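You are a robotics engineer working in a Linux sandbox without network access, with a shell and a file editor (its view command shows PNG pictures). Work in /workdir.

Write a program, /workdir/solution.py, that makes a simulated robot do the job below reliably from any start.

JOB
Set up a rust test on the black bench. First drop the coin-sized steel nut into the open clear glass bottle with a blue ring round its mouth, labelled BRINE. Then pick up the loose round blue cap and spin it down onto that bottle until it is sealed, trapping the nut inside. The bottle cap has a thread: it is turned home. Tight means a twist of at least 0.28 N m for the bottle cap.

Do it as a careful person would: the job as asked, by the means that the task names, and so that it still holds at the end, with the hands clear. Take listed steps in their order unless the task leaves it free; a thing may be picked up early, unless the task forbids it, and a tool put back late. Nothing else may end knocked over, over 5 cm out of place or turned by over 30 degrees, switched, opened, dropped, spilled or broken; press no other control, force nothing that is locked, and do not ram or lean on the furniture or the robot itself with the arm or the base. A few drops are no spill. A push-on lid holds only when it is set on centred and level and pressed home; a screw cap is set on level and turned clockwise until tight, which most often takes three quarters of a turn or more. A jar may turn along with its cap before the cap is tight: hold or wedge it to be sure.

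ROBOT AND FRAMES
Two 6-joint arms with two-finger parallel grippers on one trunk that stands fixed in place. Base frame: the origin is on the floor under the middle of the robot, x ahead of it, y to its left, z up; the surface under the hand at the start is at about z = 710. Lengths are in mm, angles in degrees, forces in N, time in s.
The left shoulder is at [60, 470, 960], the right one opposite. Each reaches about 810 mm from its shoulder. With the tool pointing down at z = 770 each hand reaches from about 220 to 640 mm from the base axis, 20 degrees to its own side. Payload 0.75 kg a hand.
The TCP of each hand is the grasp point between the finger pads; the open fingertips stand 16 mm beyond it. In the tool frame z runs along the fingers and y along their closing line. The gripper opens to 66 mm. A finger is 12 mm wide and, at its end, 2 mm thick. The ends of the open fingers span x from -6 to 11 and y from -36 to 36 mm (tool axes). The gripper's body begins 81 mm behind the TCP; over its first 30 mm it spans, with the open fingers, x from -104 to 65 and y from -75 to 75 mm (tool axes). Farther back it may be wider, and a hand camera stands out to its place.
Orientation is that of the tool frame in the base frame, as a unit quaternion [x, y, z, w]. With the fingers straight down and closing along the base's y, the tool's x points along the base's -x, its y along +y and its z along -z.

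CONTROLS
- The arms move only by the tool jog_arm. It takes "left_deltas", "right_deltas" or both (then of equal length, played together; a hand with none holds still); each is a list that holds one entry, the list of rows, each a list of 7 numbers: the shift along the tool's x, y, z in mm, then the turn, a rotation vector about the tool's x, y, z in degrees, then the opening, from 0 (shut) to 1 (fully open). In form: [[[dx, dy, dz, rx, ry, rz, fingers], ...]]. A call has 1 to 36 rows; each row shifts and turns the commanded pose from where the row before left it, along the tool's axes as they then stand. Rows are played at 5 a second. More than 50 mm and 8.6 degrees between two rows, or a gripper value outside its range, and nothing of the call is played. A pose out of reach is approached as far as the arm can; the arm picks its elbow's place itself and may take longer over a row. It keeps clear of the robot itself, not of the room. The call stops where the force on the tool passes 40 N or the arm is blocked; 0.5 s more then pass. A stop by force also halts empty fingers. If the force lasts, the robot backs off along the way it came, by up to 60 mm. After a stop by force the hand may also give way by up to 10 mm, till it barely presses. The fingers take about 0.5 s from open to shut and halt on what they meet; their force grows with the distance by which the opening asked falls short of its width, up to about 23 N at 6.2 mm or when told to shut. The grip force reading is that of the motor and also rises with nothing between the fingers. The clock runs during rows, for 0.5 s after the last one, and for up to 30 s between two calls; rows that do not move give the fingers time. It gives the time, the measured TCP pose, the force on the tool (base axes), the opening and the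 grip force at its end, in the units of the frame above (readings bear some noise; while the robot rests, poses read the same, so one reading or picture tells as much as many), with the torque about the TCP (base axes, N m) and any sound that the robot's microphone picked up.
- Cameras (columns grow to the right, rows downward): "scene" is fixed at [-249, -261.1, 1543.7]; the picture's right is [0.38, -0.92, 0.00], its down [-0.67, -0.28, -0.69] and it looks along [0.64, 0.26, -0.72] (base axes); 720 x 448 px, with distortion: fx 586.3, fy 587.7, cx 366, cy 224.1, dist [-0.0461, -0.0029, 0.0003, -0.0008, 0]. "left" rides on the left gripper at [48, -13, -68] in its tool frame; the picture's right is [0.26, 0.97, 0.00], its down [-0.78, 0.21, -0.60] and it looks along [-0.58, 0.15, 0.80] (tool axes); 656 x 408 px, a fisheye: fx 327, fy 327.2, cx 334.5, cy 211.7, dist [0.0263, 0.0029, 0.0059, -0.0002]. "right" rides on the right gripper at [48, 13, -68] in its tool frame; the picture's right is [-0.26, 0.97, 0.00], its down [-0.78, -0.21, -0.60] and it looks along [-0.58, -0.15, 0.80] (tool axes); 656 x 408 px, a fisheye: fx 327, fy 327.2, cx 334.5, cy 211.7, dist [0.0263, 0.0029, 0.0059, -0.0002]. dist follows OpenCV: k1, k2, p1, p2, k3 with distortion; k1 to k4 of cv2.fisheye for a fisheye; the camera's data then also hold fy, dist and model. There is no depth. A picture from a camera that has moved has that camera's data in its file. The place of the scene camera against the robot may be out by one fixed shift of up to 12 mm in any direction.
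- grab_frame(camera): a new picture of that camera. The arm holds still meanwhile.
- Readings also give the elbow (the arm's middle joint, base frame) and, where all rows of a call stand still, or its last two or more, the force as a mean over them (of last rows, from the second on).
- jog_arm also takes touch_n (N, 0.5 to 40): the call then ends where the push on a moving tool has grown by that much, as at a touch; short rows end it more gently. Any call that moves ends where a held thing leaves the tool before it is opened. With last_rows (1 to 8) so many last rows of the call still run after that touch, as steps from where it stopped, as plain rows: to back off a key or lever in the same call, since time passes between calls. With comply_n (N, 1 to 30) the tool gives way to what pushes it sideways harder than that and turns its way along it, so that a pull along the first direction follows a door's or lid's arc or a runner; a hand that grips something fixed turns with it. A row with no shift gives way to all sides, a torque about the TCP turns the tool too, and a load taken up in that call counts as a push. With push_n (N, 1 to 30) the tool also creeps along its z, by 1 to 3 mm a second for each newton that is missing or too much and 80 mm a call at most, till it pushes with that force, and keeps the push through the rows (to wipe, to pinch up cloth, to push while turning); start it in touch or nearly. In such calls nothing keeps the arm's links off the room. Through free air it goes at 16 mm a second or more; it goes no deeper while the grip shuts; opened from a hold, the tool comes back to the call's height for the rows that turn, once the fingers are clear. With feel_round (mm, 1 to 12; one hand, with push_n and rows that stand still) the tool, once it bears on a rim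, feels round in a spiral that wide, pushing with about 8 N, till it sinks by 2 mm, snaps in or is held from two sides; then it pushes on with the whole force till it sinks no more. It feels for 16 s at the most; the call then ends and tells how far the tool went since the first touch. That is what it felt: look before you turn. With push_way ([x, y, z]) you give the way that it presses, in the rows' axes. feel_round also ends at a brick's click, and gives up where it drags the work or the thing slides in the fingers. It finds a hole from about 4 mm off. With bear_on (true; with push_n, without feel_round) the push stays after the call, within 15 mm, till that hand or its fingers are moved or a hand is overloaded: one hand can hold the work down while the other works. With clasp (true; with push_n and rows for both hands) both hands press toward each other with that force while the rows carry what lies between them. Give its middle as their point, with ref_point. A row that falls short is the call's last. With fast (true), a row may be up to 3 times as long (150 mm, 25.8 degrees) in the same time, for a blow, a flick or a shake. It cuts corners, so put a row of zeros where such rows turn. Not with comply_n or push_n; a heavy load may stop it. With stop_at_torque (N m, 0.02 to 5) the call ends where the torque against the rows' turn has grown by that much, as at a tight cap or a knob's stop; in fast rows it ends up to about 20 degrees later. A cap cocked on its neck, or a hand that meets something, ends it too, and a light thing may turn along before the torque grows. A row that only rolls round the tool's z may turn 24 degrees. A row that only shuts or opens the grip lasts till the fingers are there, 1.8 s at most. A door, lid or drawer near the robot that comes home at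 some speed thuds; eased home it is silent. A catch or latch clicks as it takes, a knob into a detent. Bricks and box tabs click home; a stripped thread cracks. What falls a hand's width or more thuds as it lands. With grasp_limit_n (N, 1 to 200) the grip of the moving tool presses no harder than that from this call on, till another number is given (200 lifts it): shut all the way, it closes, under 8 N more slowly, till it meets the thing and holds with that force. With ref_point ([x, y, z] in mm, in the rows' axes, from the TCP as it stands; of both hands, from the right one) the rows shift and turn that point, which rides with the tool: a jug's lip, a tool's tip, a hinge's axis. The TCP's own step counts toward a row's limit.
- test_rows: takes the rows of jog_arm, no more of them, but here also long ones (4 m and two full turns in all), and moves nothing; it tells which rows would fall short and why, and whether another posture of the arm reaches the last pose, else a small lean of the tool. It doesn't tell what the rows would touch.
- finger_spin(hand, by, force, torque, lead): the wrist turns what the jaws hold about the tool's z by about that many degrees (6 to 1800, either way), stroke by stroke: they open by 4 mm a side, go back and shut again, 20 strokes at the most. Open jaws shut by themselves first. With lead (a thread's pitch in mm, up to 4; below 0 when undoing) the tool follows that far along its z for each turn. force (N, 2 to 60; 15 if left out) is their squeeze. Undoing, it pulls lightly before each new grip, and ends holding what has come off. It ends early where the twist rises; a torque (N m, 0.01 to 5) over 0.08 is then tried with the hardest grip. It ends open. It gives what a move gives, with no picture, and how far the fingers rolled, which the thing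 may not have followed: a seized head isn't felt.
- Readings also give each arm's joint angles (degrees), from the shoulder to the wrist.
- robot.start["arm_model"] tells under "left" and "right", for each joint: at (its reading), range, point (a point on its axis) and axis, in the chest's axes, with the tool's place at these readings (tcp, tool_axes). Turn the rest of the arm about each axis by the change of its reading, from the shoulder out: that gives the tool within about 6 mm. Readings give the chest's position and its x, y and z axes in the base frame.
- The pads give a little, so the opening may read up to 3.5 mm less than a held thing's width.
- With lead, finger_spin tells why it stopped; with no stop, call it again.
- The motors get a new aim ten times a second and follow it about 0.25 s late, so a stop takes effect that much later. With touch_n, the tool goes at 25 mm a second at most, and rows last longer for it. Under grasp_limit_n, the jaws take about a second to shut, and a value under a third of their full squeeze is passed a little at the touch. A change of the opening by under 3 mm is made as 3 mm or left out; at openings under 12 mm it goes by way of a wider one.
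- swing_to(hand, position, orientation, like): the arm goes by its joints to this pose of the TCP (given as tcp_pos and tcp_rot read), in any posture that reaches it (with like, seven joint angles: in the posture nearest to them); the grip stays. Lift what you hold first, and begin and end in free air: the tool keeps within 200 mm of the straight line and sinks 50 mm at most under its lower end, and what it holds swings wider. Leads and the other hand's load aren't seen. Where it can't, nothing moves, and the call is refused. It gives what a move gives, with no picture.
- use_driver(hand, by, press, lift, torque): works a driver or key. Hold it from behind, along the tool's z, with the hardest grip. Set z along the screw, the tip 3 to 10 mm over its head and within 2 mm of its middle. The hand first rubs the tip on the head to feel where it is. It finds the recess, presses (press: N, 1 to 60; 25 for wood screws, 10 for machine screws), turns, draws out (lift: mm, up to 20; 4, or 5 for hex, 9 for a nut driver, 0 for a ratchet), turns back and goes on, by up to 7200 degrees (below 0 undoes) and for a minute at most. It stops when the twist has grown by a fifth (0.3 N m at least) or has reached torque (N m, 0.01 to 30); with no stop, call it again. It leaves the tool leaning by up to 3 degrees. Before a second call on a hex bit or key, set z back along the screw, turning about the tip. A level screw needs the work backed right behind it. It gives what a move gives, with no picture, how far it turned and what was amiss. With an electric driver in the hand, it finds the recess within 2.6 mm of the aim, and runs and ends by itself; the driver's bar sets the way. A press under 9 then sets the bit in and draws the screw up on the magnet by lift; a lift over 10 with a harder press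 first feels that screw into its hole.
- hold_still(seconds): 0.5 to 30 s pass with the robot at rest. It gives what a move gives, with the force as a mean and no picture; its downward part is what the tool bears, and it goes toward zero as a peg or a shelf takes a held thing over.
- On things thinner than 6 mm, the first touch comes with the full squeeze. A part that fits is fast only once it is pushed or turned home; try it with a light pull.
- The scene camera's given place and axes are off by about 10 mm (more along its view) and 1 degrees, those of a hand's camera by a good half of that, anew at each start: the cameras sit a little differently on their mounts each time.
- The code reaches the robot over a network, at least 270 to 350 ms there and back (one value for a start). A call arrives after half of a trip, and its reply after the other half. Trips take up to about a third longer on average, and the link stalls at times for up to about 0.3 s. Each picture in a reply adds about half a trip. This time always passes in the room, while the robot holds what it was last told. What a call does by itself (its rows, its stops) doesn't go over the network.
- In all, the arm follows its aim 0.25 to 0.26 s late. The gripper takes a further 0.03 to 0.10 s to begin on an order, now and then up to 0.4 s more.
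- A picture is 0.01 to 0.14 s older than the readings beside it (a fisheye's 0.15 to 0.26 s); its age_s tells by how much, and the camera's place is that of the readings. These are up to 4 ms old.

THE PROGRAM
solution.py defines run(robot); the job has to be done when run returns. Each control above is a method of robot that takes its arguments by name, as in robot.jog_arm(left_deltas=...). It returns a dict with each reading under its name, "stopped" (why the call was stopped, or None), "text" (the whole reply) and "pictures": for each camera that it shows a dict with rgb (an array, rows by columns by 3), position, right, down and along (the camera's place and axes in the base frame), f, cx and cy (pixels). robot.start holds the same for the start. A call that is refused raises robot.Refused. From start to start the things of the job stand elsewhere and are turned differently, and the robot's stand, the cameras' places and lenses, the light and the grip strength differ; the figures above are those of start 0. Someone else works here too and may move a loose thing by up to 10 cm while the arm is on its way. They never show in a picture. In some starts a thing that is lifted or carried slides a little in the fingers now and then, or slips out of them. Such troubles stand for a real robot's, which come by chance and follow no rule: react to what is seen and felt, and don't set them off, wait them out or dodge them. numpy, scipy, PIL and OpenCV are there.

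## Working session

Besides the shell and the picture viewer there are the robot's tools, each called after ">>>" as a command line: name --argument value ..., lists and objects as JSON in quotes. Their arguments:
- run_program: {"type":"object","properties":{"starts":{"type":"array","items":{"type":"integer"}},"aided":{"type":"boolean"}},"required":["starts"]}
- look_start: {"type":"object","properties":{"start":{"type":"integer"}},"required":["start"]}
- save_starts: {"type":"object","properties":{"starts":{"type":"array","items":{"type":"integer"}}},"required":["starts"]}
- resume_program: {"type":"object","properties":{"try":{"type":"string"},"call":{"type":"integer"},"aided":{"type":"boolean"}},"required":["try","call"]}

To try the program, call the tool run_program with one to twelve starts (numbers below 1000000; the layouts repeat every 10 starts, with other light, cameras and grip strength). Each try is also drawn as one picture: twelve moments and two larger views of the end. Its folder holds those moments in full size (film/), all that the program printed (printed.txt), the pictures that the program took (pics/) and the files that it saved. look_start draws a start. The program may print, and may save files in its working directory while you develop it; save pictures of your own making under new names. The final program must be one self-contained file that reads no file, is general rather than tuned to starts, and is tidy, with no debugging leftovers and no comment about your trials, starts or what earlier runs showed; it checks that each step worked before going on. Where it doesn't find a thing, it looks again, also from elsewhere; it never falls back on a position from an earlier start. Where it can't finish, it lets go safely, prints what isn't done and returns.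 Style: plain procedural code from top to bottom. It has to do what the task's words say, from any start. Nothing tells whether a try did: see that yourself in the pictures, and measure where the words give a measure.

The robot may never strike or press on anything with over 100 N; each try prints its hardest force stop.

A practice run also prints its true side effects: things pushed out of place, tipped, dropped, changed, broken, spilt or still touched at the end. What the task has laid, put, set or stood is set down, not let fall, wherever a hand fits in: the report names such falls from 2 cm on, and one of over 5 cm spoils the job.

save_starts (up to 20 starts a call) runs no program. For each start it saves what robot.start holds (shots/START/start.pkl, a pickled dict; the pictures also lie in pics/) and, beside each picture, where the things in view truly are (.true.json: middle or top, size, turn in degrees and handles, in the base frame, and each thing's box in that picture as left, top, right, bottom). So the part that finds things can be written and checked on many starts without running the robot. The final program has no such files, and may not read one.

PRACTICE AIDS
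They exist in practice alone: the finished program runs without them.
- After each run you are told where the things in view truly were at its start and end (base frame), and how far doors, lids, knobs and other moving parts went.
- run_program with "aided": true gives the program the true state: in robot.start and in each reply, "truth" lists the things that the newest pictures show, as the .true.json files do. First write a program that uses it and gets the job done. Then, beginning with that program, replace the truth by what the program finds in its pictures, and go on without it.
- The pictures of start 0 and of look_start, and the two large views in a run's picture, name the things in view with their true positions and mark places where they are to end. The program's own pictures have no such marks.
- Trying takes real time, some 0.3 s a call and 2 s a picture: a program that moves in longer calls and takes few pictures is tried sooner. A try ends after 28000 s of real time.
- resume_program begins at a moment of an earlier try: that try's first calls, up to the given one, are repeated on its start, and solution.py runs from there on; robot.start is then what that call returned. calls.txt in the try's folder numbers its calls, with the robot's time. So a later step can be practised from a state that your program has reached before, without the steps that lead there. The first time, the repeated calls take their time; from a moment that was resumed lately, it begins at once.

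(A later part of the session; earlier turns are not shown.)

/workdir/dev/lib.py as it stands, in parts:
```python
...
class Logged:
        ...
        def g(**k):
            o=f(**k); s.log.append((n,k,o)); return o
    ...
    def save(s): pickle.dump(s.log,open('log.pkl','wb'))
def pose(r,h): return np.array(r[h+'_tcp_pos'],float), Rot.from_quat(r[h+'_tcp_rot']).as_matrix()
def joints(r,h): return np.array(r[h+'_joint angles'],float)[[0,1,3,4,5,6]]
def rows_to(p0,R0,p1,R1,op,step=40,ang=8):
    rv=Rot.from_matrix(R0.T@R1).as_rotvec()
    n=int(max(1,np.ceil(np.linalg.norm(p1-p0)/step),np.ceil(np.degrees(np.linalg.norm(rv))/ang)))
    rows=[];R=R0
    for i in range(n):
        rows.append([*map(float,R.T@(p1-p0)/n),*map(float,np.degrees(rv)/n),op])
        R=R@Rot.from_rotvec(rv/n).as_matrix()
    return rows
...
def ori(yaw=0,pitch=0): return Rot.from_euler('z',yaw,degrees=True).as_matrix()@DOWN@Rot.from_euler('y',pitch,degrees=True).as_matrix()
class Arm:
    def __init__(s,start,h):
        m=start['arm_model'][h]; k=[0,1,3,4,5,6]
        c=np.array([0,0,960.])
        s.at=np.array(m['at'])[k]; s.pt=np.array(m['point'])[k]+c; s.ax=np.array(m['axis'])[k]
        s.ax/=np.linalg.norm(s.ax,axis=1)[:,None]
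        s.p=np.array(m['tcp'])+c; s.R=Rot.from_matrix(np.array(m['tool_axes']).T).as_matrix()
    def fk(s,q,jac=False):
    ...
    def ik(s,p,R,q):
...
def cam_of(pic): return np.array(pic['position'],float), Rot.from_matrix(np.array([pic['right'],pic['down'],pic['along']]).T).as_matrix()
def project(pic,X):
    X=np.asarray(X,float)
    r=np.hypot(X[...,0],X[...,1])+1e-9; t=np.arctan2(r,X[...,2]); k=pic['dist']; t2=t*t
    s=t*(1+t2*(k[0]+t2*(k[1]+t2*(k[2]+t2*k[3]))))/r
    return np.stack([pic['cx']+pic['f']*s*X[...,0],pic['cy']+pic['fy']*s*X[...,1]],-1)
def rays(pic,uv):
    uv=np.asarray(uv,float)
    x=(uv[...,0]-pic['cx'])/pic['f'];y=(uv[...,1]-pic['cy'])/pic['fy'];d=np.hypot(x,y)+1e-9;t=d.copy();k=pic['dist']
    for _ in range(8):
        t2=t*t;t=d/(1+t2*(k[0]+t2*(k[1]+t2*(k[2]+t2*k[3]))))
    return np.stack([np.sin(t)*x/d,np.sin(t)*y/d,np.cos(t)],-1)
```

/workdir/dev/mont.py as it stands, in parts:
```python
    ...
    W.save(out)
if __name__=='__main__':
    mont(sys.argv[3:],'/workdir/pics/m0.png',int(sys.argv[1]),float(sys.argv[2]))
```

View /workdir/pics/m0.png

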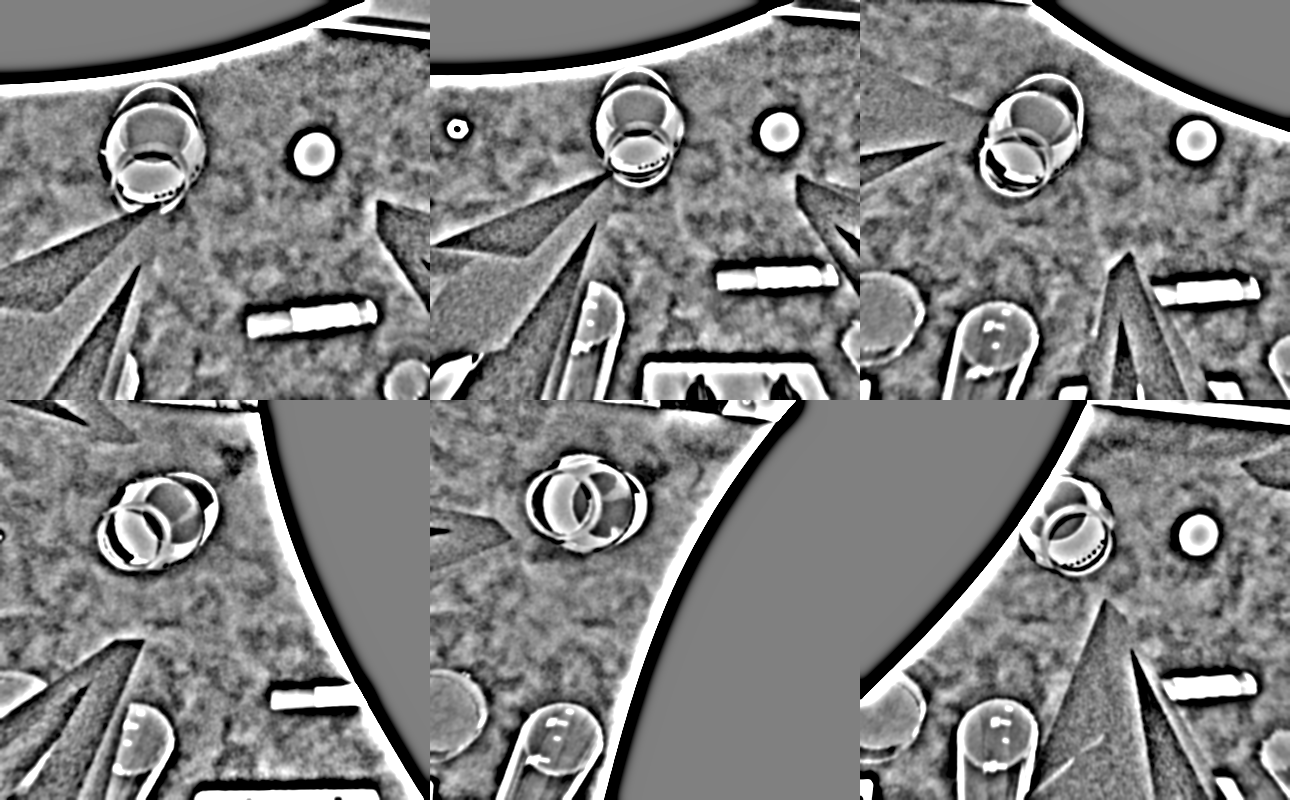

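```bash
cd /workdir; cat > dev/t2.py <<'EOF'
from lib import *
from scipy.optimize import least_squares
import time,sys
L=pickle.load(open('../runs/002_start0/log.pkl','rb'))
pics=[g['pictures']['left'] for g in L]
xs,ys=np.meshgrid(np.arange(120,560.),np.arange(-400,400.),indexing='ij')
G=np.stack([xs,ys,0*xs+710],-1)
sift=cv2.SIFT_create(contrastThreshold=0.02)
F=[]
for pic in pics:
    c,R=cam_of(pic)
    uv=project(pic,(G-c)@R).astype(np.float32)
    im=cv2.remap(pic['rgb'],uv[...,0],uv[...,1],cv2.INTER_LINEAR)
    gr=np.log(im.astype(np.float32).mean(2)+5)
    hp=cv2.GaussianBlur(gr,(0,0),1.2)-cv2.GaussianBlur(gr,(0,0),8)
    hp=np.clip(128+hp*600,0,255).astype(np.uint8)
    m=cv2.erode(((im.max(2)<110)&(im.max(2)>0)).astype(np.uint8),np.ones((15,15)))
    k,d=sift.detectAndCompute(hp,m)
    P=np.array([x.pt for x in k],np.float32)
    px=cv2.remap(uv,P[None,:,0],P[None,:,1],cv2.INTER_LINEAR)[0]
    F.append((P,d,rays(pic,px)))
bf=cv2.BFMatcher()
M=[]
for i in range(len(F)):
    row=[]
    for j in range(i):
        m=[a for a,b in bf.knnMatch(F[i][1],F[j][1],k=2) if a.distance<0.8*b.distance]
        a=np.array([x.queryIdx for x in m],int);b=np.array([x.trainIdx for x in m],int)
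        ok=(np.linalg.norm(F[i][0][a]-F[j][0][b],axis=1)<120)&(np.linalg.norm(F[i][2][a]-F[j][2][b],axis=1)>0.01);a=a[ok];b=b[ok]
        n=0
        if len(a)>8:
            H,inl=cv2.findHomography(F[i][0][a],F[j][0][b],cv2.RANSAC,2.0); inl=inl.ravel()>0; n=inl.sum()
            if n>=15: M.append((i,j,F[i][2][a[inl]],F[j][2][b[inl]]))
        row.append(int(n))
    print(i,len(F[i][0]),row)
def blue(pic):
    a=pic['rgb'].astype(float); m=((a[...,2]-a[...,0]>60)&(a[...,2]>150)).astype(np.uint8)
    n,lab,st,ce=cv2.connectedComponentsWithStats(m); return [(ce[i],st[i]) for i in range(1,n) if st[i,4]>200]
anch=[]
for i,pic in enumerate(pics):
    c,R=cam_of(pic)
    for ce,st in blue(pic):
        d=R@rays(pic,ce);X=c+d*(726-c[2])/d[2]
        if np.linalg.norm(X[:2]-[300,70])<60 and st[4]>0.7*st[2]*st[3] and st[1]>0: anch.append((i,rays(pic,ce),np.array([300,70,726.])))
    a=(pic['rgb'].min(2)>170).astype(np.uint8);n,lab,st,ce=cv2.connectedComponentsWithStats(a)
    for k in range(1,n):
        d=R@rays(pic,ce[k]);X=c+d*(717-c[2])/d[2]
        if np.linalg.norm(X[:2]-[319,-261])<70 and 40<st[k,4]<400 and st[k,0]>0 and st[k,1]>0: anch.append((i,rays(pic,ce[k]),np.array([319,-261,716.5])))
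print([(a[0],a[2][1]) for a in anch])
C=[cam_of(p) for p in pics]
def poses(x): return [(c+x[6*i:6*i+3],Rot.from_rotvec(np.radians(x[6*i+3:6*i+6])).as_matrix()@R) for i,(c,R) in enumerate(C)]
def hit(P,r,z):
    d=r@P[1].T;return (P[0]+d*((z-P[0][2])/d[...,2])[...,None])[...,:2]
def res(x):
    P=poses(x);o=[x*0.003]
    for i,j,a,b in M:o.append((hit(P[i],a[:40],710)-hit(P[j],b[:40],710)).ravel())
    for i,r,X in anch:o.append(3*(hit(P[i],r,X[2])-X[:2]))
    return np.concatenate(o)
s=least_squares(res,np.zeros(6*len(C)),loss='soft_l1')
print(np.median(np.abs(s.fun)))
for i,(P,(c,R)) in enumerate(zip(poses(s.x),C)):print(i,c,'dpos',s.x[6*i:6*i+3],'drot',s.x[6*i+3:6*i+6])
EOF
cd dev; time python3 t2.py
```

```text
0 4919 []
1 5029 [81]
2 4580 [47, 46]
3 3796 [28, 36, 75]
4 4479 [69, 92, 37, 39]
5 4018 [40, 62, 33, 41, 66]
6 2884 [15, 31, 12, 21, 27, 61]
7 3076 [13, 18, 7, 10, 22, 40, 6]
8 2905 [26, 36, 7, 8, 42, 43, 8, 7]
9 4469 [74, 68, 49, 35, 103, 86, 39, 25, 45]
10 5369 [39, 37, 24, 36, 49, 58, 31, 23, 37, 43]
11 4631 [27, 39, 20, 33, 54, 55, 34, 23, 49, 49, 85]
12 3269 [37, 59, 25, 21, 46, 29, 18, 5, 21, 48, 32, 31]
13 3111 [26, 25, 10, 20, 32, 6, 6, 0, 25, 9, 18, 29, 22]
14 1956 [17, 15, 5, 8, 17, 0, 0, 0, 12, 11, 5, 5, 27, 18]
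15 4915 [32, 48, 24, 32, 37, 50, 29, 31, 45, 39, 96, 127, 36, 29, 5]
16 3217 [41, 57, 24, 13, 43, 41, 25, 17, 36, 38, 43, 48, 61, 8, 13, 50]
17 3086 [24, 34, 16, 22, 31, 36, 21, 23, 32, 23, 53, 43, 16, 16, 0, 41, 26]
[(0, np.float64(70.0)), (1, np.float64(70.0)), (2, np.float64(70.0)), (4, np.float64(70.0)), (4, np.float64(-261.0)), (5, np.float64(70.0)), (6, np.float64(70.0)), (7, np.float64(70.0)), (8, np.float64(70.0)), (9, np.float64(70.0)), (11, np.float64(70.0)), (11, np.float64(-261.0)), (12, np.float64(70.0)), (13, np.float64(-261.0)), (15, np.float64(70.0)), (15, np.float64(-261.0)), (16, np.float64(70.0)), (17, np.float64(70.0))]
0.57712389972491
0 [ 243.4   -3.6 1103. ] dpos [  7.9    6.21 -28.37] drot [ 4.93 -3.36  4.94]
1 [ 244.6   -7.3 1056.6] dpos [  8.29   5.05 -24.86] drot [ 5.27 -3.55  4.06]
2 [ 274.1   -3.6 1085.2] dpos [  6.96   4.29 -35.07] drot [ 8.88 -2.35  3.4 ]
3 [ 305.6   -9.5 1051.1] dpos [  0.59   8.98 -27.63] drot [ 7.43 -2.63  4.01]
4 [ 223.7   55.1 1039.9] dpos [13.62 -5.86 -9.42] drot [ 2.42 -4.93  2.93]
5 [223.2  55.7 953.8] dpos [  8.66   2.21 -16.7 ] drot [ 5.2  -3.2   1.38]
6 [224.2  53.3 882.3] dpos [ 8.08  1.55 -9.71] drot [ 5.25 -2.63  0.6 ]
7 [224.3  53.7 881.6] dpos [ 8.93  0.93 -9.73] drot [ 5.29 -2.45  0.72]
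8 [224.2  53.9 880.6] dpos [ 8.02  1.86 -9.8 ] drot [ 5.2  -2.68  0.57]
9 [ 222.8   56.8 1012.1] dpos [  9.97   1.34 -22.25] drot [ 5.32 -3.59  2.29]
10 [ 203.5  -83.3 1027.9] dpos [  6.34  17.76 -42.47] drot [ 8.7  -2.62  5.32]
11 [203.2 -82.9 975.8] dpos [11.25  7.53 -7.56] drot [ 2.74 -4.77  4.35]
12 [208.2 -46.7 990.2] dpos [  4.26  13.24 -16.84] drot [ 4.47 -4.23  4.4 ]
13 [238.2 -24.6 997.7] dpos [  1.83  18.06 -13.75] drot [ 4.16 -3.79  4.66]
14 [275.4 -29.3 989.5] dpos [  3.71  23.19 -11.26] drot [ 4.06 -3.51  4.55]
15 [203.3 -84.9 993.8] dpos [  8.98  12.04 -19.34] drot [ 4.84 -4.11  4.41]
16 [ 225.7 -114.6  986.7] dpos [ 14.51  12.6  -19.62] drot [ 5.28 -3.91  4.49]
17 [ 263.4 -120.3  991.6] dpos [ 16.43  18.61 -16.92] drot [ 5.21 -3.38  4.56]
real	0m43.790s
user	1m19.220s
sys	0m0.662s
```

```bash
cd /workdir; cat >> dev/lib.py <<'EOF'
def smooth_rows(p0,R0,p1,R1,op,speed=20,ang=6,nmin=1):
    rv=Rot.from_matrix(R0.T@R1).as_rotvec()
    d=np.linalg.norm(p1-p0)
    n=int(min(34,max(nmin,np.ceil(1.57*d/speed),np.ceil(1.57*np.degrees(np.linalg.norm(rv))/ang),min(8,np.ceil(np.sqrt(d))))))
    s=(1-np.cos(np.linspace(0,np.pi,n+1)))/2
    rows=[];R=R0
    for a in np.diff(s):
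        rows.append([*map(float,R.T@(p1-p0)*a),*map(float,np.degrees(rv)*a),op])
        R=R@Rot.from_rotvec(rv*a).as_matrix()
    return rows
EOF
cat > solution.py <<'EOF'
import sys; sys.path.insert(0,'/workdir/dev')
from lib import *
def run(robot):
    robot=Logged(robot)
    r=robot.start
    C={h:pose(r,h) for h in ('left','right')}
    def go(h,p,R,fast=False,n=1,wait=3):
        p=np.array(p,float)
        rows=rows_to(*C[h],p,R,1.0) if fast else smooth_rows(*C[h],p,R,1.0)
        r=robot.jog_arm(**{h+'_deltas':[rows]})
        C[h]=(p,R)
        if wait: r=robot.hold_still(seconds=wait)
        print(h,p,(pose(r,h)[0]-p),r[h+'_force'],r['stopped'] or '')
        for i in range(n): robot.grab_frame(camera=h)
    h='left'
    go(h,[300,120,930],ori(0),wait=0,n=3)
    go(h,[300,-20,930],ori(0),fast=True,n=7,wait=0)
    go(h,[300,120,930],ori(0),wait=0,n=3)
    go(h,[300,-20,930],ori(0),wait=0,n=3)
    for h,s in (('left',1),('right',-1)):
        for yaw in (-100,-50,0,50): go(h,[330,s*30,920],ori(s*yaw))
        go(h,[330,s*30,1000],ori(0))
        go(h,[330,s*30,920],ori(0))
        go(h,[330,s*180,920],ori(0))
        go(h,[330,s*180,800],ori(0))
        go(h,[330,s*180,800],ori(-s*90))
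        go(h,[330,s*180,920],ori(-s*90))
        go(h,[420,s*60,920],ori(0))
        go(h,[420,s*60,920],ori(-s*60,-20))
        go(h,[260,s*30,920],ori(0))
        go(h,[300,s*280,1000],ori(0))
    robot.save()
EOF
```

```text
(no output)
```

>>> run_program --starts '[0,2]' --aided true

```text
start 0: the program ran to its end; ended at 254 s after 104 calls; force stops 0; side effects: none; picture: runs/004_start0/film.png
truly, at the start (base frame, mm): nut middle [319.0, -261.0, 714.0], turned -38.0 degrees; lab bottle middle [279.0, -83.0, 780.0], turned 129.0 degrees; bottle cap middle [300.0, 70.0, 718.0], turned -90.0 degrees; marker cap middle [476.0, 46.0, 718.0], turned -176.0 degrees; marker pen middle [471.0, 97.0, 719.0], turned -176.0 degrees; conical flask middle [530.0, -120.0, 782.0], turned -90.0 degrees; stirrer plate stir dial middle [573.0, 5.0, 760.0], turned to 0.0 degrees (shut 0.0, open 180.0); stirrer plate heat dial middle [573.0, 95.0, 760.0], turned to 270.0 degrees (shut 270.0, open 0.0); small lab beaker middle [561.0, 221.0, 748.0], turned -120.0 degrees
truly, at the end (base frame, mm): nut middle [319.0, -261.0, 714.0], turned -38.0 degrees; lab bottle middle [279.0, -83.0, 780.0], turned 129.0 degrees; medium lab beaker middle [510.0, 310.0, 757.0], turned -80.0 degrees; petri dish middle [500.0, -240.0, 717.0], turned -90.0 degrees; first strip end middle [470.0, 404.0, 711.0], turned to 0.0 degrees (shut 0.0, open 90.0); bottle cap middle [300.0, 70.0, 718.0], turned -90.0 degrees; pad of report forms middle [490.0, -390.0, 714.0], turned -85.0 degrees; conical flask middle [530.0, -120.0, 782.0], turned -90.0 degrees; small lab beaker middle [561.0, 221.0, 748.0], turned -120.0 degrees; aluminium strip middle [470.0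, 454.0, 711.0], turned -90.0 degrees; second strip end middle [501.0, 419.0, 711.0], turned to 0.0 degrees (shut 0.0, open 90.0); marker pen middle [471.0, 97.0, 719.0], turned -176.0 degrees; blue bottle cap middle [660.0, 350.0, 878.0], turned -90.0 degrees; third strip end middle [538.0, 407.0, 711.0], turned to 0.0 degrees (shut 0.0, open 90.0); aluminium strip middle [501.0, 469.0, 711.0], turned -90.0 degrees; aluminium strip middle [538.0, 457.0, 711.0], turned -90.0 degrees
truly, parts that move: stirrer plate stir dial turns from 0 (shut) to 180 (open) degrees: 0 at the start, 0 to 0 on the way, 0 at the end; stirrer plate heat dial turns from 270 (shut) to 0 (open) degrees: 270 at the start, 270 to 270 on the way, 270 at the end; first strip end turns from 0 (shut) to 90 (open) degrees: 0 at the start, 0 to 0 on the way, 0 at the end; second strip end turns from 0 (shut) to 90 (open) degrees: 0 at the start, 0 to 0 on the way, 0 at the end; third strip end turns from 0 (shut) to 90 (open) degrees: 0 at the start, 0 to 0 on the way, 0 at the end; fourth strip end turns from 0 (shut) to 90 (open) degrees: 0 at the start, 0 to 0 on the way, 0 at the end
left [300. 120. 930.] [-3.  -0.6 -5.7] [9.0, -15.4, -0.8] 
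left [300. -20. 930.] [-1.8 -1.   3.8] [-10.0, 22.1, -4.6] 
left [300. 120. 930.] [-1.4  0.6 -7.3] [9.2, -15.4, -0.9] 
left [300. -20. 930.] [1.7 1.7 4.9] [-10.3, 24.4, -5.1] 
left [330.  30. 920.] [ -2.1   0.2 -11. ] [6.1, -11.7, -2.4] 
left [330.  30. 920.] [ -1.    0.7 -10.2] [9.3, -14.5, -0.9] 
left [330.  30. 920.] [-0.7  0.7 -8.7] [6.4, -10.1, -1.1] 
left [330.  30. 920.] [-1.1  0.9 -8.2] [8.0, -13.1, 1.3] 
left [ 330.   30. 1000.] [ -0.7   0.7 -11.3] [0.9, -1.6, -5.7] 
left [330.  30. 920.] [-0.7 -0.2 -1.1] [7.1, -11.0, 2.7] 
left [330. 180. 920.] [-0.7 -0.3 -5.4] [8.7, -9.7, -3.2] 
left [330. 180. 800.] [ 0.3 -1.8  6.6] [1.4, -0.4, 3.9] 
left [330. 180. 800.] [ 0.3 -0.7  4.6] [-2.9, 3.1, 2.9] 
left [330. 180. 920.] [-1.1  1.8 -7. ] [1.7, -2.0, -7.1] 
left [420.  60. 920.] [1.1 0.2 5.8] [-13.3, 15.3, -4.0] 
left [420.  60. 920.] [ -1.3  -0.4 -11.3] [10.2, -12.2, -2.6] 
left [260.  30. 920.] [ 0.1  1.3 -1. ] [-1.3, 3.6, -2.0] 
left [ 300.  280. 1000.] [ 0.7 -0.7 -3.3] [7.9, -7.9, 0.4] 
right [330. -30. 920.] [ 0.1 -2.7  0. ] [-7.9, -13.7, -0.2] 
right [330. -30. 920.] [ 0.7 -1.3  0.1] [-8.8, -13.5, -2.0] 
right [330. -30. 920.] [ 1.3 -0.7 -0.9] [-4.1, -7.6, 0.0] 
right [330. -30. 920.] [ 0.4  0.2 -1. ] [-2.4, -3.5, -0.2] 
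right [ 330.  -30. 1000.] [  0.7   1.1 -10.3] [-0.5, -0.1, -2.8] 
right [330. -30. 920.] [0.6 0.2 1.2] [-0.2, 0.1, 1.9] 
right [ 330. -180.  920.] [ 0.5  0.  -5.9] [9.7, 10.5, -0.7] 
right [ 330. -180.  800.] [2.4 1.  4.8] [0.0, 0.5, 5.8] 
right [ 330. -180.  800.] [2.2 0.7 3. ] [1.1, 1.0, 2.8] 
right [ 330. -180.  920.] [-3.  -2.5 -9.7] [-1.0, -0.5, -6.9] 
right [420. -60. 920.] [ 1.3 -0.8  0.7] [-13.8, -16.6, -3.4] 
right [420. -60. 920.] [ -1.   -0.1 -15.1] [11.9, 14.0, -0.4] 
right [260. -30. 920.] [ 0.9 -3.  -2.2] [-4.3, -12.0, -2.7] 
right [ 300. -280. 1000.] [ 2.6  2.3 -3.5] [8.8, 7.3, 0.0]

start 2: the program ran to its end; ended at 253 s after 104 calls; force stops 0; side effects: none; picture: runs/004_start2/film.png
truly, at the start (base frame, mm): nut middle [476.0, -195.0, 714.0], turned -100.0 degrees; lab bottle middle [323.0, -117.0, 780.0], turned 156.0 degrees; bottle cap middle [350.0, 70.0, 718.0], turned -90.0 degrees; marker cap middle [526.0, 46.0, 718.0], turned -176.0 degrees; marker pen middle [521.0, 97.0, 719.0], turned -176.0 degrees; stirrer plate heat dial middle [623.0, 95.0, 760.0], turned to 270.0 degrees (shut 270.0, open 0.0); stirrer plate stir dial middle [623.0, 5.0, 760.0], turned to 0.0 degrees (shut 0.0, open 180.0); conical flask middle [580.0, -120.0, 782.0], turned -90.0 degrees; small lab beaker middle [611.0, 221.0, 748.0], turned -120.0 degrees; medium lab beaker middle [560.0, 310.0, 757.0], turned -80.0 degrees
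truly, at the end (base frame, mm): nut middle [476.0, -195.0, 714.0], turned -100.0 degrees; lab bottle middle [327.0, -99.0, 780.0], turned 154.0 degrees; bottle cap middle [350.0, 70.0, 718.0], turned -90.0 degrees; medium lab beaker middle [560.0, 310.0, 757.0], turned -80.0 degrees; petri dish middle [550.0, -240.0, 717.0], turned -90.0 degrees; first strip end middle [520.0, 404.0, 711.0], turned to 0.0 degrees (shut 0.0, open 90.0); pad of report forms middle [540.0, -390.0, 714.0], turned -85.0 degrees; conical flask middle [580.0, -120.0, 782.0], turned -90.0 degrees; aluminium strip middle [520.0, 454.0, 711.0], turned -90.0 degrees; second strip end middle [551.0, 419.0, 711.0], turned to 0.0 degrees (shut 0.0, open 90.0); small lab beaker middle [611.0, 221.0, 748.0], turned -120.0 degrees; aluminium strip middle [551.0, 469.0, 711.0], turned -90.0 degrees; third strip end middle [588.0, 407.0, 711.0], turned to 0.0 degrees (shut 0.0, open 90.0); blue bottle cap middle [710.0, 350.0, 878.0], turned -90.0 degrees; aluminium strip middle [588.0, 457.0, 711.0], turned -90.0 degrees; fourth strip end middle [617.0, 414.0, 711.0], turned to 0.0 degrees (shut 0.0, open 90.0)
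truly, parts that move: stirrer plate heat dial turns from 270 (shut) to 0 (open) degrees: 270 at the start, 270 to 270 on the way, 270 at the end; stirrer plate stir dial turns from 0 (shut) to 180 (open) degrees: 0 at the start, 0 to 0 on the way, 0 at the end; first strip end turns from 0 (shut) to 90 (open) degrees: 0 at the start, 0 to 0 on the way, 0 at the end; third strip end turns from 0 (shut) to 90 (open) degrees: 0 at the start, 0 to 0 on the way, 0 at the end; fourth strip end turns from 0 (shut) to 90 (open) degrees: 0 at the start, 0 to 0 on the way, 0 at the end; second strip end turns from 0 (shut) to 90 (open) degrees: 0 at the start, 0 to 0 on the way, 0 at the end; green buffer plunger slides from 0 (shut) to 19 (open) mm: -0 at the start, -0 to -0 on the way, -0 at the end; lab balance tare button slides from 0 (shut) to 2 (open) mm: -0 at the start, -0 to -0 on the way, -0 at the end
left [300. 120. 930.] [ 1.4  0.6 -7.3] [11.4, -15.4, -1.0] 
left [300. -20. 930.] [1.5 2.7 5. ] [-10.0, 23.1, -5.3] 
left [300. 120. 930.] [-0.6 -1.2 -7.3] [9.8, -15.8, 0.1] 
left [300. -20. 930.] [1.3 1.5 5. ] [-10.9, 25.0, -5.1] 
left [330.  30. 920.] [ -0.8   0.3 -11.2] [7.1, -12.6, -3.1] 
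left [330.  30. 920.] [-0.3  1.2 -9.7] [6.1, -10.7, -2.3] 
left [330.  30. 920.] [-0.3  0.6 -7.6] [2.8, -4.8, -2.7] 
left [330.  30. 920.] [-0.3  1.1 -7.4] [4.0, -6.8, -0.7] 
left [ 330.   30. 1000.] [  0.2   0.7 -10. ] [-3.1, 2.7, -7.5] 
left [330.  30. 920.] [0.5 0.1 0.9] [4.4, -7.6, 2.5] 
left [330. 180. 920.] [-1.1 -0.2 -5.3] [9.2, -9.9, -3.0] 
left [330. 180. 800.] [ 1.7 -3.5  8.3] [1.4, -0.7, 6.0] 
left [330. 180. 800.] [ 1.3 -2.4  6.8] [-1.0, 1.8, 4.1] 
left [330. 180. 920.] [-1.8  1.9 -7.8] [1.0, -2.1, -8.0] 
left [420.  60. 920.] [0.6 0.8 6.3] [-13.8, 15.8, -3.4] 
left [420.  60. 920.] [ -1.4   0.5 -11.5] [11.9, -13.4, -1.8] 
left [260.  30. 920.] [1.  1.5 1.8] [-1.8, 6.6, -2.8] 
left [ 300.  280. 1000.] [ 1.3 -0.8 -2.5] [8.7, -9.0, -0.4] 
right [330. -30. 920.] [ 1.  -0.9  1.5] [-8.6, -15.1, -1.3] 
right [330. -30. 920.] [ 0.6 -0.3  0.7] [0.8, -0.1, 2.1] 
right [330. -30. 920.] [ 0.5 -0.1  0.4] [-0.5, -0.8, 1.7] 
right [330. -30. 920.] [0.8 0.1 0.6] [-4.6, -8.0, -1.0] 
right [ 330.  -30. 1000.] [ 0.6  0.9 -7.5] [-4.3, -7.2, -5.1] 
right [330. -30. 920.] [0.2 0.4 1.8] [-1.9, -4.6, 1.9] 
right [ 330. -180.  920.] [-0.5  0.6 -8.2] [9.7, 11.0, -2.0] 
right [ 330. -180.  800.] [3.9 2.2 8.6] [0.4, -0.7, 9.9] 
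right [ 330. -180.  800.] [1.8 1.5 4.2] [-1.2, -1.5, 3.6] 
right [ 330. -180.  920.] [ -1.1  -0.8 -10.4] [1.3, 2.0, -6.7] 
right [420. -60. 920.] [ 0.6 -0.2  2.4] [-8.2, -10.4, -0.2] 
right [420. -60. 920.] [ -1.5   0.5 -15.9] [11.5, 13.5, -1.4] 
right [260. -30. 920.] [ 1.1 -0.7 -1.3] [-3.6, -8.6, -3.6] 
right [ 300. -280. 1000.] [ 2.2  2.4 -4. ] [7.8, 8.1, -0.7]
```

```bash
cd /workdir; cat > dev/slam.py <<'EOF'
from lib import *
import json
RES=1.25
X0,Y0,NX,NY=120,-420,400,680
xs,ys=np.meshgrid(X0+RES*np.arange(NX),Y0+RES*np.arange(NY),indexing='ij')
GRID=np.stack([xs,ys,0*xs+710],-1).astype(np.float32)
FING={'left':[[(0,135),(265,108),(265,170),(170,408),(0,408)],[(440,150),(656,270),(656,408),(430,408),(412,195)]],
      'right':[[(0,290),(225,160),(255,200),(235,408),(0,408)],[(420,100),(656,135),(656,408),(520,408),(420,150)]]}
def ortho(pic,P,h):
    c,R=P
    a=pic['rgb']; g=a.astype(np.float32).mean(2)
    ok=np.ones(g.shape,np.uint8)
    for p in FING[h]: cv2.fillPoly(ok,[np.array(p)],0)
    lg=np.log(g+8); sm=cv2.GaussianBlur(lg,(0,0),1.5)
    med=np.median(sm[ok>0][sm[ok>0]<np.percentile(sm[ok>0],60)])
    ok&=cv2.erode(((sm<med+0.55)&(sm>med-0.6)).astype(np.uint8),np.ones((7,7)))
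    uv=project(pic,(GRID-c)@R).astype(np.float32)
    m=(cv2.remap(ok.astype(np.float32),uv[...,0],uv[...,1],cv2.INTER_LINEAR)>0.99).astype(np.float32)
    m*=np.linalg.norm(GRID[...,:2]-c[:2],axis=-1)<1.4*(c[2]-710)
    o=cv2.remap(cv2.GaussianBlur(lg,(0,0),max(0.3,min(2,0.5*RES*327/(c[2]-710)))),uv[...,0],uv[...,1],cv2.INTER_LINEAR)
    bl=lambda s: cv2.GaussianBlur(o*m,(0,0),s)/(cv2.GaussianBlur(m,(0,0),s)+1e-4)
    hp=(bl(1.2)-bl(6))*m
    return np.clip(128+hp*700,0,255).astype(np.uint8),m.astype(np.uint8)
def world(px): return np.c_[X0+RES*px[:,1],Y0+RES*px[:,0],np.full(len(px),710.)]
def unit(v): return v/np.linalg.norm(v,axis=-1,keepdims=True)
def toray(P,px): return unit((world(px)-P[0])@P[1])
sift=cv2.SIFT_create(nfeatures=1500,contrastThreshold=0.02)
def feats(o):
    k,d=sift.detectAndCompute(o[0],cv2.erode(o[1],np.ones((7,7))))
    return np.array([x.pt for x in k],np.float32),d
def smatch(A,B):
    if len(A[0])<10 or len(B[0])<10: return None
    m=[a for a,b in cv2.BFMatcher().knnMatch(A[1],B[1],k=2) if a.distance<0.85*b.distance]
    a=A[0][[x.queryIdx for x in m]];b=B[0][[x.trainIdx for x in m]]
    ok=np.linalg.norm(a-b,axis=1)<100/RES;a=a[ok];b=b[ok]
    if len(a)<10:return None
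    H,inl=cv2.findHomography(a,b,cv2.RANSAC,2.0)
    if H is None or inl.sum()<12:return None
    inl=inl.ravel()>0
    return a[inl],b[inl]
def lk(A,B):
    both=cv2.blur((A[1]&B[1]).astype(np.float32),(25,25))
    y,x=np.nonzero(both[::16,::16]>0.9)
    if len(x)<10:return None
    a=np.c_[x,y].astype(np.float32)*16
    b,st,er=cv2.calcOpticalFlowPyrLK(A[0],B[0],a,None,winSize=(25,25),maxLevel=1)
    ok=st.ravel()>0
    for i in np.nonzero(ok)[0]:
        u=cv2.getRectSubPix(A[0],(25,25),tuple(map(float,a[i])));v=cv2.getRectSubPix(B[0],(25,25),tuple(map(float,b[i])))
        ok[i]=cv2.matchTemplate(u,v,cv2.TM_CCOEFF_NORMED)[0,0]>0.65
    if ok.sum()<10:return None
    return a[ok],b[ok]
def skew(v):
    S=np.zeros(v.shape+(3,));S[...,0,1]=-v[...,2];S[...,0,2]=v[...,1];S[...,1,2]=-v[...,0]
    return S-np.swapaxes(S,-1,-2)
def ba(P,P0,M,anch,it=12,sig=0.002):
    n=len(P);P=list(P)
    for k in range(it):
        H=np.zeros((6*n,6*n));g=np.zeros(6*n);E=[]
        for i in range(n):
            w=np.r_[[1/40**2]*3,[1/0.15**2]*3]
            H[6*i:6*i+6,6*i:6*i+6]+=np.diag(w)
            g[6*i:6*i+6]+=w*np.r_[P[i][0]-P0[i][0],Rot.from_matrix(P[i][1]@P0[i][1].T).as_rotvec()]
        sc=sig*max(1,30*0.5**k)
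        for i,j,a,b in M:
            d=a@P[i][1].T;X=P[i][0]+d*((710-P[i][0][2])/d[:,2])[:,None]
            A=np.eye(3)-d[:,:,None]/d[:,2,None,None]*np.array([0,0,1.])
            v=X-P[j][0];L=np.linalg.norm(v,axis=1);u=v/L[:,None];bw=b@P[j][1].T
            e=u-bw;B=(np.eye(3)-u[:,:,None]*u[:,None,:])/L[:,None,None]
            J=np.concatenate([B@A,-B@A@skew(X-P[i][0]),-B,skew(bw)],2)
            en=np.linalg.norm(e,axis=1);E.append(en);w=1/(sig**2*(1+(en/sc)**2))
            ix=np.r_[6*i:6*i+6,6*j:6*j+6]
            Jw=(J*w[:,None,None]).reshape(-1,12)
            H[np.ix_(ix,ix)]+=Jw.T@J.reshape(-1,12);g[ix]+=Jw.T@e.ravel()
        for j,b,X in anch:
            v=X-P[j][0];L=np.linalg.norm(v);u=v/L;bw=P[j][1]@b;e=u-bw
            J=np.c_[-(np.eye(3)-np.outer(u,u))/L,skew(bw)];w=1/(sig**2*(1+(np.linalg.norm(e)/sc/2)**2))
            H[6*j:6*j+6,6*j:6*j+6]+=w*J.T@J;g[6*j:6*j+6]+=w*J.T@e
        s=-np.linalg.solve(H,g).reshape(n,6)
        P=[(c+x[:3],Rot.from_rotvec(x[3:]).as_matrix()@R) for (c,R),x in zip(P,s)]
    return P,np.median(np.concatenate(E)),np.sqrt(np.diag(np.linalg.inv(H))).reshape(n,6)
def anchors(pics,P,T,rad):
    anch=[]
    for i,(h,pic,_) in enumerate(pics):
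        c,R=P[i];a=pic['rgb'].astype(float)
        for nm,z,m,lo,hi in (('bottle cap',726,(a[...,2]-a[...,0]>40)&(a[...,2]>0.6*np.percentile(a[...,2][a[...,2]-a[...,0]>40],90) if (a[...,2]-a[...,0]>40).any() else False),900,1900),('nut',717,a.min(2)>130,90,330)):
            n,lab,st,ce=cv2.connectedComponentsWithStats(m.astype(np.uint8));Xt=np.r_[T[nm][:2],z]
            for k in range(1,n):
                if st[k,0]==0 or st[k,1]==0 or st[k,0]+st[k,2]>=656 or st[k,4]<25 or st[k,4]<0.45*st[k,2]*st[k,3]:continue
                d=R@rays(pic,ce[k]);t=(z-c[2])/d[2];X=c+d*t;ar=st[k,4]*(t/327)**2/abs(d[2])
                if t>0 and np.linalg.norm(X-Xt)<rad and lo<ar<hi and (nm=='nut' or st[k,4]>0.72*st[k,2]*st[k,3]): anch.append((i,rays(pic,ce[k]),Xt))
    return anch
def solve(run):
    L=pickle.load(open(f'/workdir/runs/{run}/log.pkl','rb'))
    pics=[];last=None
    T={t['name']:t['centre'] for t in L[0][2]['truth']}
    for n,k,o in L:
        if 'left_tcp_pos' in o:last=o
        if n=='grab_frame' and k['camera']!='scene':pics.append((k['camera'],o['pictures'][k['camera']],last))
    P0=[cam_of(p) for _,p,_ in pics];n=len(pics)
    pairs=[(i,j) for i in range(n) for j in range(i) if i-j<=2 or (i*7+j)%5==0]
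    O=[ortho(p,P,h) for (h,p,_),P in zip(pics,P0)];F=[feats(o) for o in O]
    M=[]
    for i,j in pairs:
        m=smatch(F[i],F[j])
        if m is not None:M.append((i,j,toray(P0[i],m[0]),toray(P0[j],m[1])))
    P,e,sd=ba(P0,P0,M,anchors(pics,P0,T,60));print('sift',len(M),len(pairs),e)
    for _ in range(2):
        O=[ortho(p,Q,h) for (h,p,_),Q in zip(pics,P)];M=[]
        for i,j in pairs:
            m=lk(O[i],O[j])
            if m is not None:M.append((i,j,toray(P[i],m[0]),toray(P[j],m[1])))
        an=anchors(pics,P,T,10)
        P,e,sd=ba(P,P0,M,an,it=8);print('lk',len(M),np.median([len(m[2]) for m in M]),e,len(an))
    pickle.dump(([(h,{k:v for k,v in p.items() if k!='rgb'},r) for h,p,r in pics],P,sd,L[0][2]['arm_model']),open(f'/workdir/runs/{run}/true.pkl','wb'))
    return pics,P0,P,sd
if __name__=='__main__':
    import sys
    pics,P0,P,sd=solve(sys.argv[1])
    if len(sys.argv)>2:
      for i,(p,a,b) in enumerate(zip(pics,P0,P)):print(i,p[0][0],a[0].round().astype(int),(b[0]-a[0]).round(1),np.degrees(Rot.from_matrix(b[1]@a[1].T).as_rotvec()).round(1),np.degrees(sd[i,3]).round(2))
EOF
cd dev; time python3 slam.py 004_start0 v; python3 slam.py 004_start2
```

```text
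sift 246 257 0.002870769709388818
lk 251 90.0 0.001580867440773241 32
lk 251 90.0 0.0015775957919265445 32
0 l [250 105 993] [ 1.8 -3.1  5.1] [ 6.3 -3.   1.8] 0.03
1 l [250 106 993] [ 2.  -2.1  5.3] [ 6.2 -2.9  1.7] 0.03
2 l [250 106 993] [ 1.9 -2.7  5.3] [ 6.3 -2.9  1.7] 0.03
3 l [ 251  -35 1002] [-0.2 -5.2  3.4] [ 6.  -3.9  3.6] 0.03
4 l [ 251  -35 1003] [-0.  -5.3  3.3] [ 6.  -3.9  3.6] 0.03
5 l [ 251  -35 1003] [ 0.2 -5.   3.4] [ 5.9 -3.9  3.6] 0.03
6 l [ 251  -35 1003] [-0.1 -5.3  3.5] [ 6.  -3.9  3.6] 0.03
7 l [ 251  -36 1003] [-0.3 -5.   3.3] [ 5.9 -3.9  3.6] 0.03
8 l [ 251  -36 1003] [-0.2 -5.4  3.4] [ 6.  -3.9  3.6] 0.03
9 l [ 251  -36 1003] [-0.2 -5.3  3.4] [ 6.  -3.9  3.6] 0.03
10 l [252 106 992] [ 1.6 -2.9  5.3] [ 6.3 -2.9  1.7] 0.03
11 l [252 106 992] [ 1.9 -3.1  5.2] [ 6.3 -2.9  1.7] 0.03
12 l [252 106 992] [ 1.6 -2.7  5.3] [ 6.3 -2.9  1.7] 0.03
13 l [ 254  -31 1004] [-0.2 -5.3  3.3] [ 6.  -3.9  3.6] 0.03
14 l [ 254  -31 1004] [-0.2 -5.   3.5] [ 6.  -3.9  3.5] 0.03
15 l [ 254  -31 1004] [ 0.1 -5.2  3.7] [ 6.  -3.8  3.6] 0.03
16 l [325  77 979] [-1.3  7.  13.9] [ 5.7 -3.   2.7] 0.05
17 l [290  58 980] [-3.7  0.5  9.4] [ 5.9 -3.3  2.7] 0.05
18 l [282  17 980] [-0.  -5.   4.2] [ 6.3 -3.4  2.7] 0.03
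19 l [309 -15 980] [ 7.6 -6.5  1.5] [ 6.8 -3.1  2.8] 0.05
20 l [ 283   17 1058] [-0.  -6.9  4.3] [ 6.3 -3.5  4. ] 0.03
21 l [282  17 988] [-0.3 -4.5  4.4] [ 6.2 -3.4  2.8] 0.03
22 l [283 166 984] [ 0.6 -2.9  6.5] [ 6.5 -2.   1.4] 0.03
23 l [282 166 875] [-0.8 -1.9  7.4] [ 6.  -1.2  0.1] 0.04
24 l [318 227 873] [-0.   8.3 14.3] [ 5.2 -0.9  0. ] 0.05
25 l [318 228 982] [ 0.6  6.6 15.5] [ 6.1 -1.5  1.5] 0.04
26 l [374  48 994] [-2.  -8.4  5.2] [ 6.8 -2.5  3.5] 0.05
27 l [375 111 959] [-7.2  6.8  6.1] [ 5.  -0.4  1.4] 0.09
28 l [213  18 988] [ 1.7 -3.3  4.1] [ 5.9 -3.9  2.3] 0.03
29 l [ 254  266 1066] [ 2.4 -2.9  8.2] [ 6.9 -1.2  2.3] 0.05
30 r [326 -81 989] [-3.7 -4.3 -3.5] [ 0.6  0.3 -0.4] 0.04
31 r [291 -59 989] [-7.1 -1.  -3.6] [ 0.6  0.4 -0.4] 0.04
32 r [284 -18 988] [-6.8  3.4 -3. ] [ 0.7  0.6 -0.4] 0.03
33 r [310  15 987] [-2.9  5.5 -2.5] [ 1.   0.6 -0.3] 0.04
34 r [ 284  -15 1059] [-7.1  3.2 -2.7] [ 0.8  0.6 -0.2] 0.03
35 r [284 -17 990] [-6.6  3.6 -2.7] [ 0.8  0.6 -0.4] 0.03
36 r [ 284 -166  983] [-6.8  3.9 -2.9] [ 0.8  0.4 -0.6] 0.03
37 r [ 285 -167  873] [-6.1  4.1 -4. ] [ 0.5  0.2 -0.8] 0.11
38 r [ 319 -227  872] [-2.3 -4.8 -4.6] [ 0.8  0.4 -0.7] 0.08
39 r [ 316 -229  980] [-3.9 -4.8 -4.1] [ 0.8  0.3 -0.5] 0.05
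40 r [374 -48 989] [-6.9  2.9 -3. ] [ 0.8  0.4 -0.3] 0.03
41 r [ 376 -112  956] [-6.3 -1.3 -4.9] [ 0.7  0.  -0.7] 0.06
42 r [214 -20 986] [-6.8  3.8 -2.7] [ 0.7  0.7 -0.4] 0.03
43 r [ 256 -265 1065] [-6.2  3.8 -2.3] [ 0.9  0.4 -0.4] 0.04
sift 240 257 0.0025210801278672465
lk 244 80.0 0.001329049350952214 53
lk 244 79.5 0.001330482870913832 53
real	0m26.614s
user	0m31.507s
sys	0m1.715s
```

```bash
cd /workdir/dev; cat > fitm.py <<'EOF'
from lib import *
from scipy.optimize import least_squares
import sys
def fit(run,verbose=False,sag=True):
    pics,P,sd,am=pickle.load(open(f'/workdir/runs/{run}/true.pkl','rb'))
    for h in ('left','right'):
        A=Arm({'arm_model':am},h);D=[]
        for (hh,pic,r),Q in zip(pics,P):
            if hh!=h:continue
            p,R=pose(r,h);q=A.ik(p,R,joints(r,h));c,Rc=cam_of(pic)
            D.append((q,R.T@(c-p),R.T@Rc,Q))
        if not D: continue
        mc=np.mean([d[1] for d in D],0);mR=Rot.from_matrix([d[2] for d in D]).mean().as_matrix()
        def res(x,raw=False):
            o=[]
            for q,_,_,Q in D:
                p,R,J=A.fk(q,True)
                dq=x[:6].copy()
                dq[1]+=-x[12]*J[2,1]/500;dq[2]+=-x[13]*J[2,2]/300
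                p,R=A.fk(q+dq)
                c=p+R@(mc+x[6:9]);Rc=R@Rot.from_rotvec(np.radians(x[9:12])).as_matrix()@mR
                o.append(np.r_[c-Q[0],np.degrees(Rot.from_matrix(Rc@Q[1].T).as_rotvec())*5])
            if raw:return np.array(o)/[1,1,1,5,5,5]
            return np.r_[np.ravel(o),x*np.r_[[0.1]*6,[0.05]*3,[0.5]*3,[0.1 if sag else 100]*2]]
        s=least_squares(res,np.zeros(14));e=res(s.x,True)
        print(run,h,'dq',s.x[:6],'mount',s.x[6:9],s.x[9:12],'sag',s.x[12:],'\n   rms',np.sqrt((e**2).mean(0)),'max',np.abs(e).max(0))
        if verbose:print(mc,mR);print(e)
if __name__=='__main__':
    for r in sys.argv[1:]: fit(r); fit(r,sag=False)
EOF
python3 fitm.py 004_start0 004_start2
python3 - <<'EOF'
import pickle,os
L=pickle.load(open('/workdir/runs/002_start0/log.pkl','rb'))
os.makedirs('/workdir/runs/002x',exist_ok=True)
pickle.dump([('start',{},L[0])]+[('grab_frame',{'camera':'left'},g) for g in L[1:]],open('/workdir/runs/002x/log.pkl','wb'))
EOF
python3 slam.py 002x v; rm -r /workdir/runs/002x
```

```text
004_start0 left dq [ 0.67  3.03 -1.82 -5.53  3.37  4.17] mount [  5.02  -4.47 -17.84] [-0.26 -0.43 -0.14] sag [-0.91  0.11] 
   rms [0.83 1.84 0.85 0.14 0.15 0.08] max [2.43 4.78 3.19 0.3  0.41 0.22]
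004_start0 right dq [-0.08 -0.18  0.28  0.81 -0.48  0.14] mount [5.83 2.35 3.87] [ 0.06  0.13 -0.  ] sag [-0.   -0.09] 
   rms [0.56 0.46 0.38 0.07 0.12 0.07] max [1.16 1.06 1.04 0.15 0.27 0.18]
004_start0 left dq [ 0.69  1.92 -1.89 -5.56  3.76  4.16] mount [  4.88  -4.98 -15.18] [-0.24 -0.38 -0.14] sag [-0. -0.] 
   rms [0.9  1.87 1.3  0.12 0.11 0.08] max [2.55 4.81 4.25 0.4  0.32 0.2 ]
004_start0 right dq [-0.08 -0.18  0.21  0.81 -0.48  0.14] mount [5.82 2.36 3.87] [ 0.06  0.13 -0.  ] sag [-0. -0.] 
   rms [0.54 0.46 0.39 0.07 0.12 0.07] max [1.11 1.03 1.06 0.15 0.28 0.18]
004_start2 left dq [ 0.27  0.55  0.11 -1.38  0.16  2.08] mount [ 0.98  4.05 -2.92] [-0.39  0.4  -0.12] sag [ 0.05 -0.31] 
   rms [0.47 0.77 0.36 0.06 0.07 0.07] max [1.09 1.4  1.08 0.16 0.23 0.16]
004_start2 right dq [ 1.36 -0.79  0.94 -2.11 -2.17  1.15] mount [-6.91 -1.76 10.84] [-1.02 -0.51  0.05] sag [ 0.22 -0.21] 
   rms [0.7  0.86 0.56 0.07 0.12 0.05] max [1.7  1.67 1.41 0.14 0.25 0.1 ]
004_start2 left dq [ 0.27  0.6  -0.16 -1.38  0.13  2.08] mount [ 0.96  4.01 -3.07] [-0.39  0.4  -0.12] sag [-0. -0.] 
   rms [0.48 0.79 0.38 0.06 0.06 0.07] max [1.34 1.43 1.1  0.16 0.19 0.17]
004_start2 right dq [ 1.36 -0.54  0.78 -2.11 -2.25  1.15] mount [-6.91 -1.8  10.32] [-1.02 -0.52  0.05] sag [ 0. -0.] 
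   rms [0.75 0.81 0.58 0.07 0.12 0.05] max [1.84 1.43 1.42 0.15 0.26 0.1 ]
sift 46 52 0.002961947192896936
lk 47 68.0 0.0016286719628825547 22
lk 47 67.0 0.0016426616898185264 22
0 l [ 245   -7 1057] [ 2.3 -6.7  3.7] [ 6.1 -3.8  4. ] 0.1
1 l [ 274   -4 1085] [ 3.5 -8.7 -4.9] [ 9.9 -2.6  3.4] 0.1
2 l [ 306  -10 1051] [-2.4 -2.4  0.1] [ 8.3 -3.2  3.8] 0.08
3 l [ 224   55 1040] [  6.6 -12.5  21.2] [ 3.2 -5.   2.8] 0.09
4 l [223  56 954] [ 1.7 -1.8  5.3] [ 5.8 -3.2  1.4] 0.08
5 l [224  53 882] [ 1.1 -0.3  6.1] [ 5.5 -2.7  0.6] 0.08
6 l [224  54 882] [ 0.9 -0.4  5.8] [ 5.5 -2.7  0.5] 0.09
7 l [224  54 881] [ 1.4 -0.7  6.1] [ 5.6 -2.5  0.5] 0.09
8 l [ 223   57 1012] [ 2. -4.  4.] [ 6.1 -3.8  2.3] 0.1
9 l [ 204  -83 1028] [ -3.1   0.2 -19.9] [ 9.6 -2.9  5.4] 0.09
10 l [203 -83 976] [ 1.8 -9.8 13.5] [ 3.5 -5.1  4.4] 0.08
11 l [208 -47 990] [-4.4 -0.6  6.2] [ 5.3 -4.3  4.4] 0.08
12 l [238 -25 998] [-5.8  6.8 10.6] [ 5.  -4.1  4.6] 0.1
13 l [275 -29 990] [ 0.5 11.6 13.7] [ 5.  -3.6  4.5] 0.21
14 l [203 -85 994] [-0.8 -5.1  2.2] [ 5.6 -4.5  4.4] 0.09
15 l [ 226 -115  987] [ 7.7 -6.1  1.3] [ 6.  -4.1  4.4] 0.09
16 l [ 263 -120  992] [12.3 -0.1  4.9] [ 5.8 -3.8  4.4] 0.12
```

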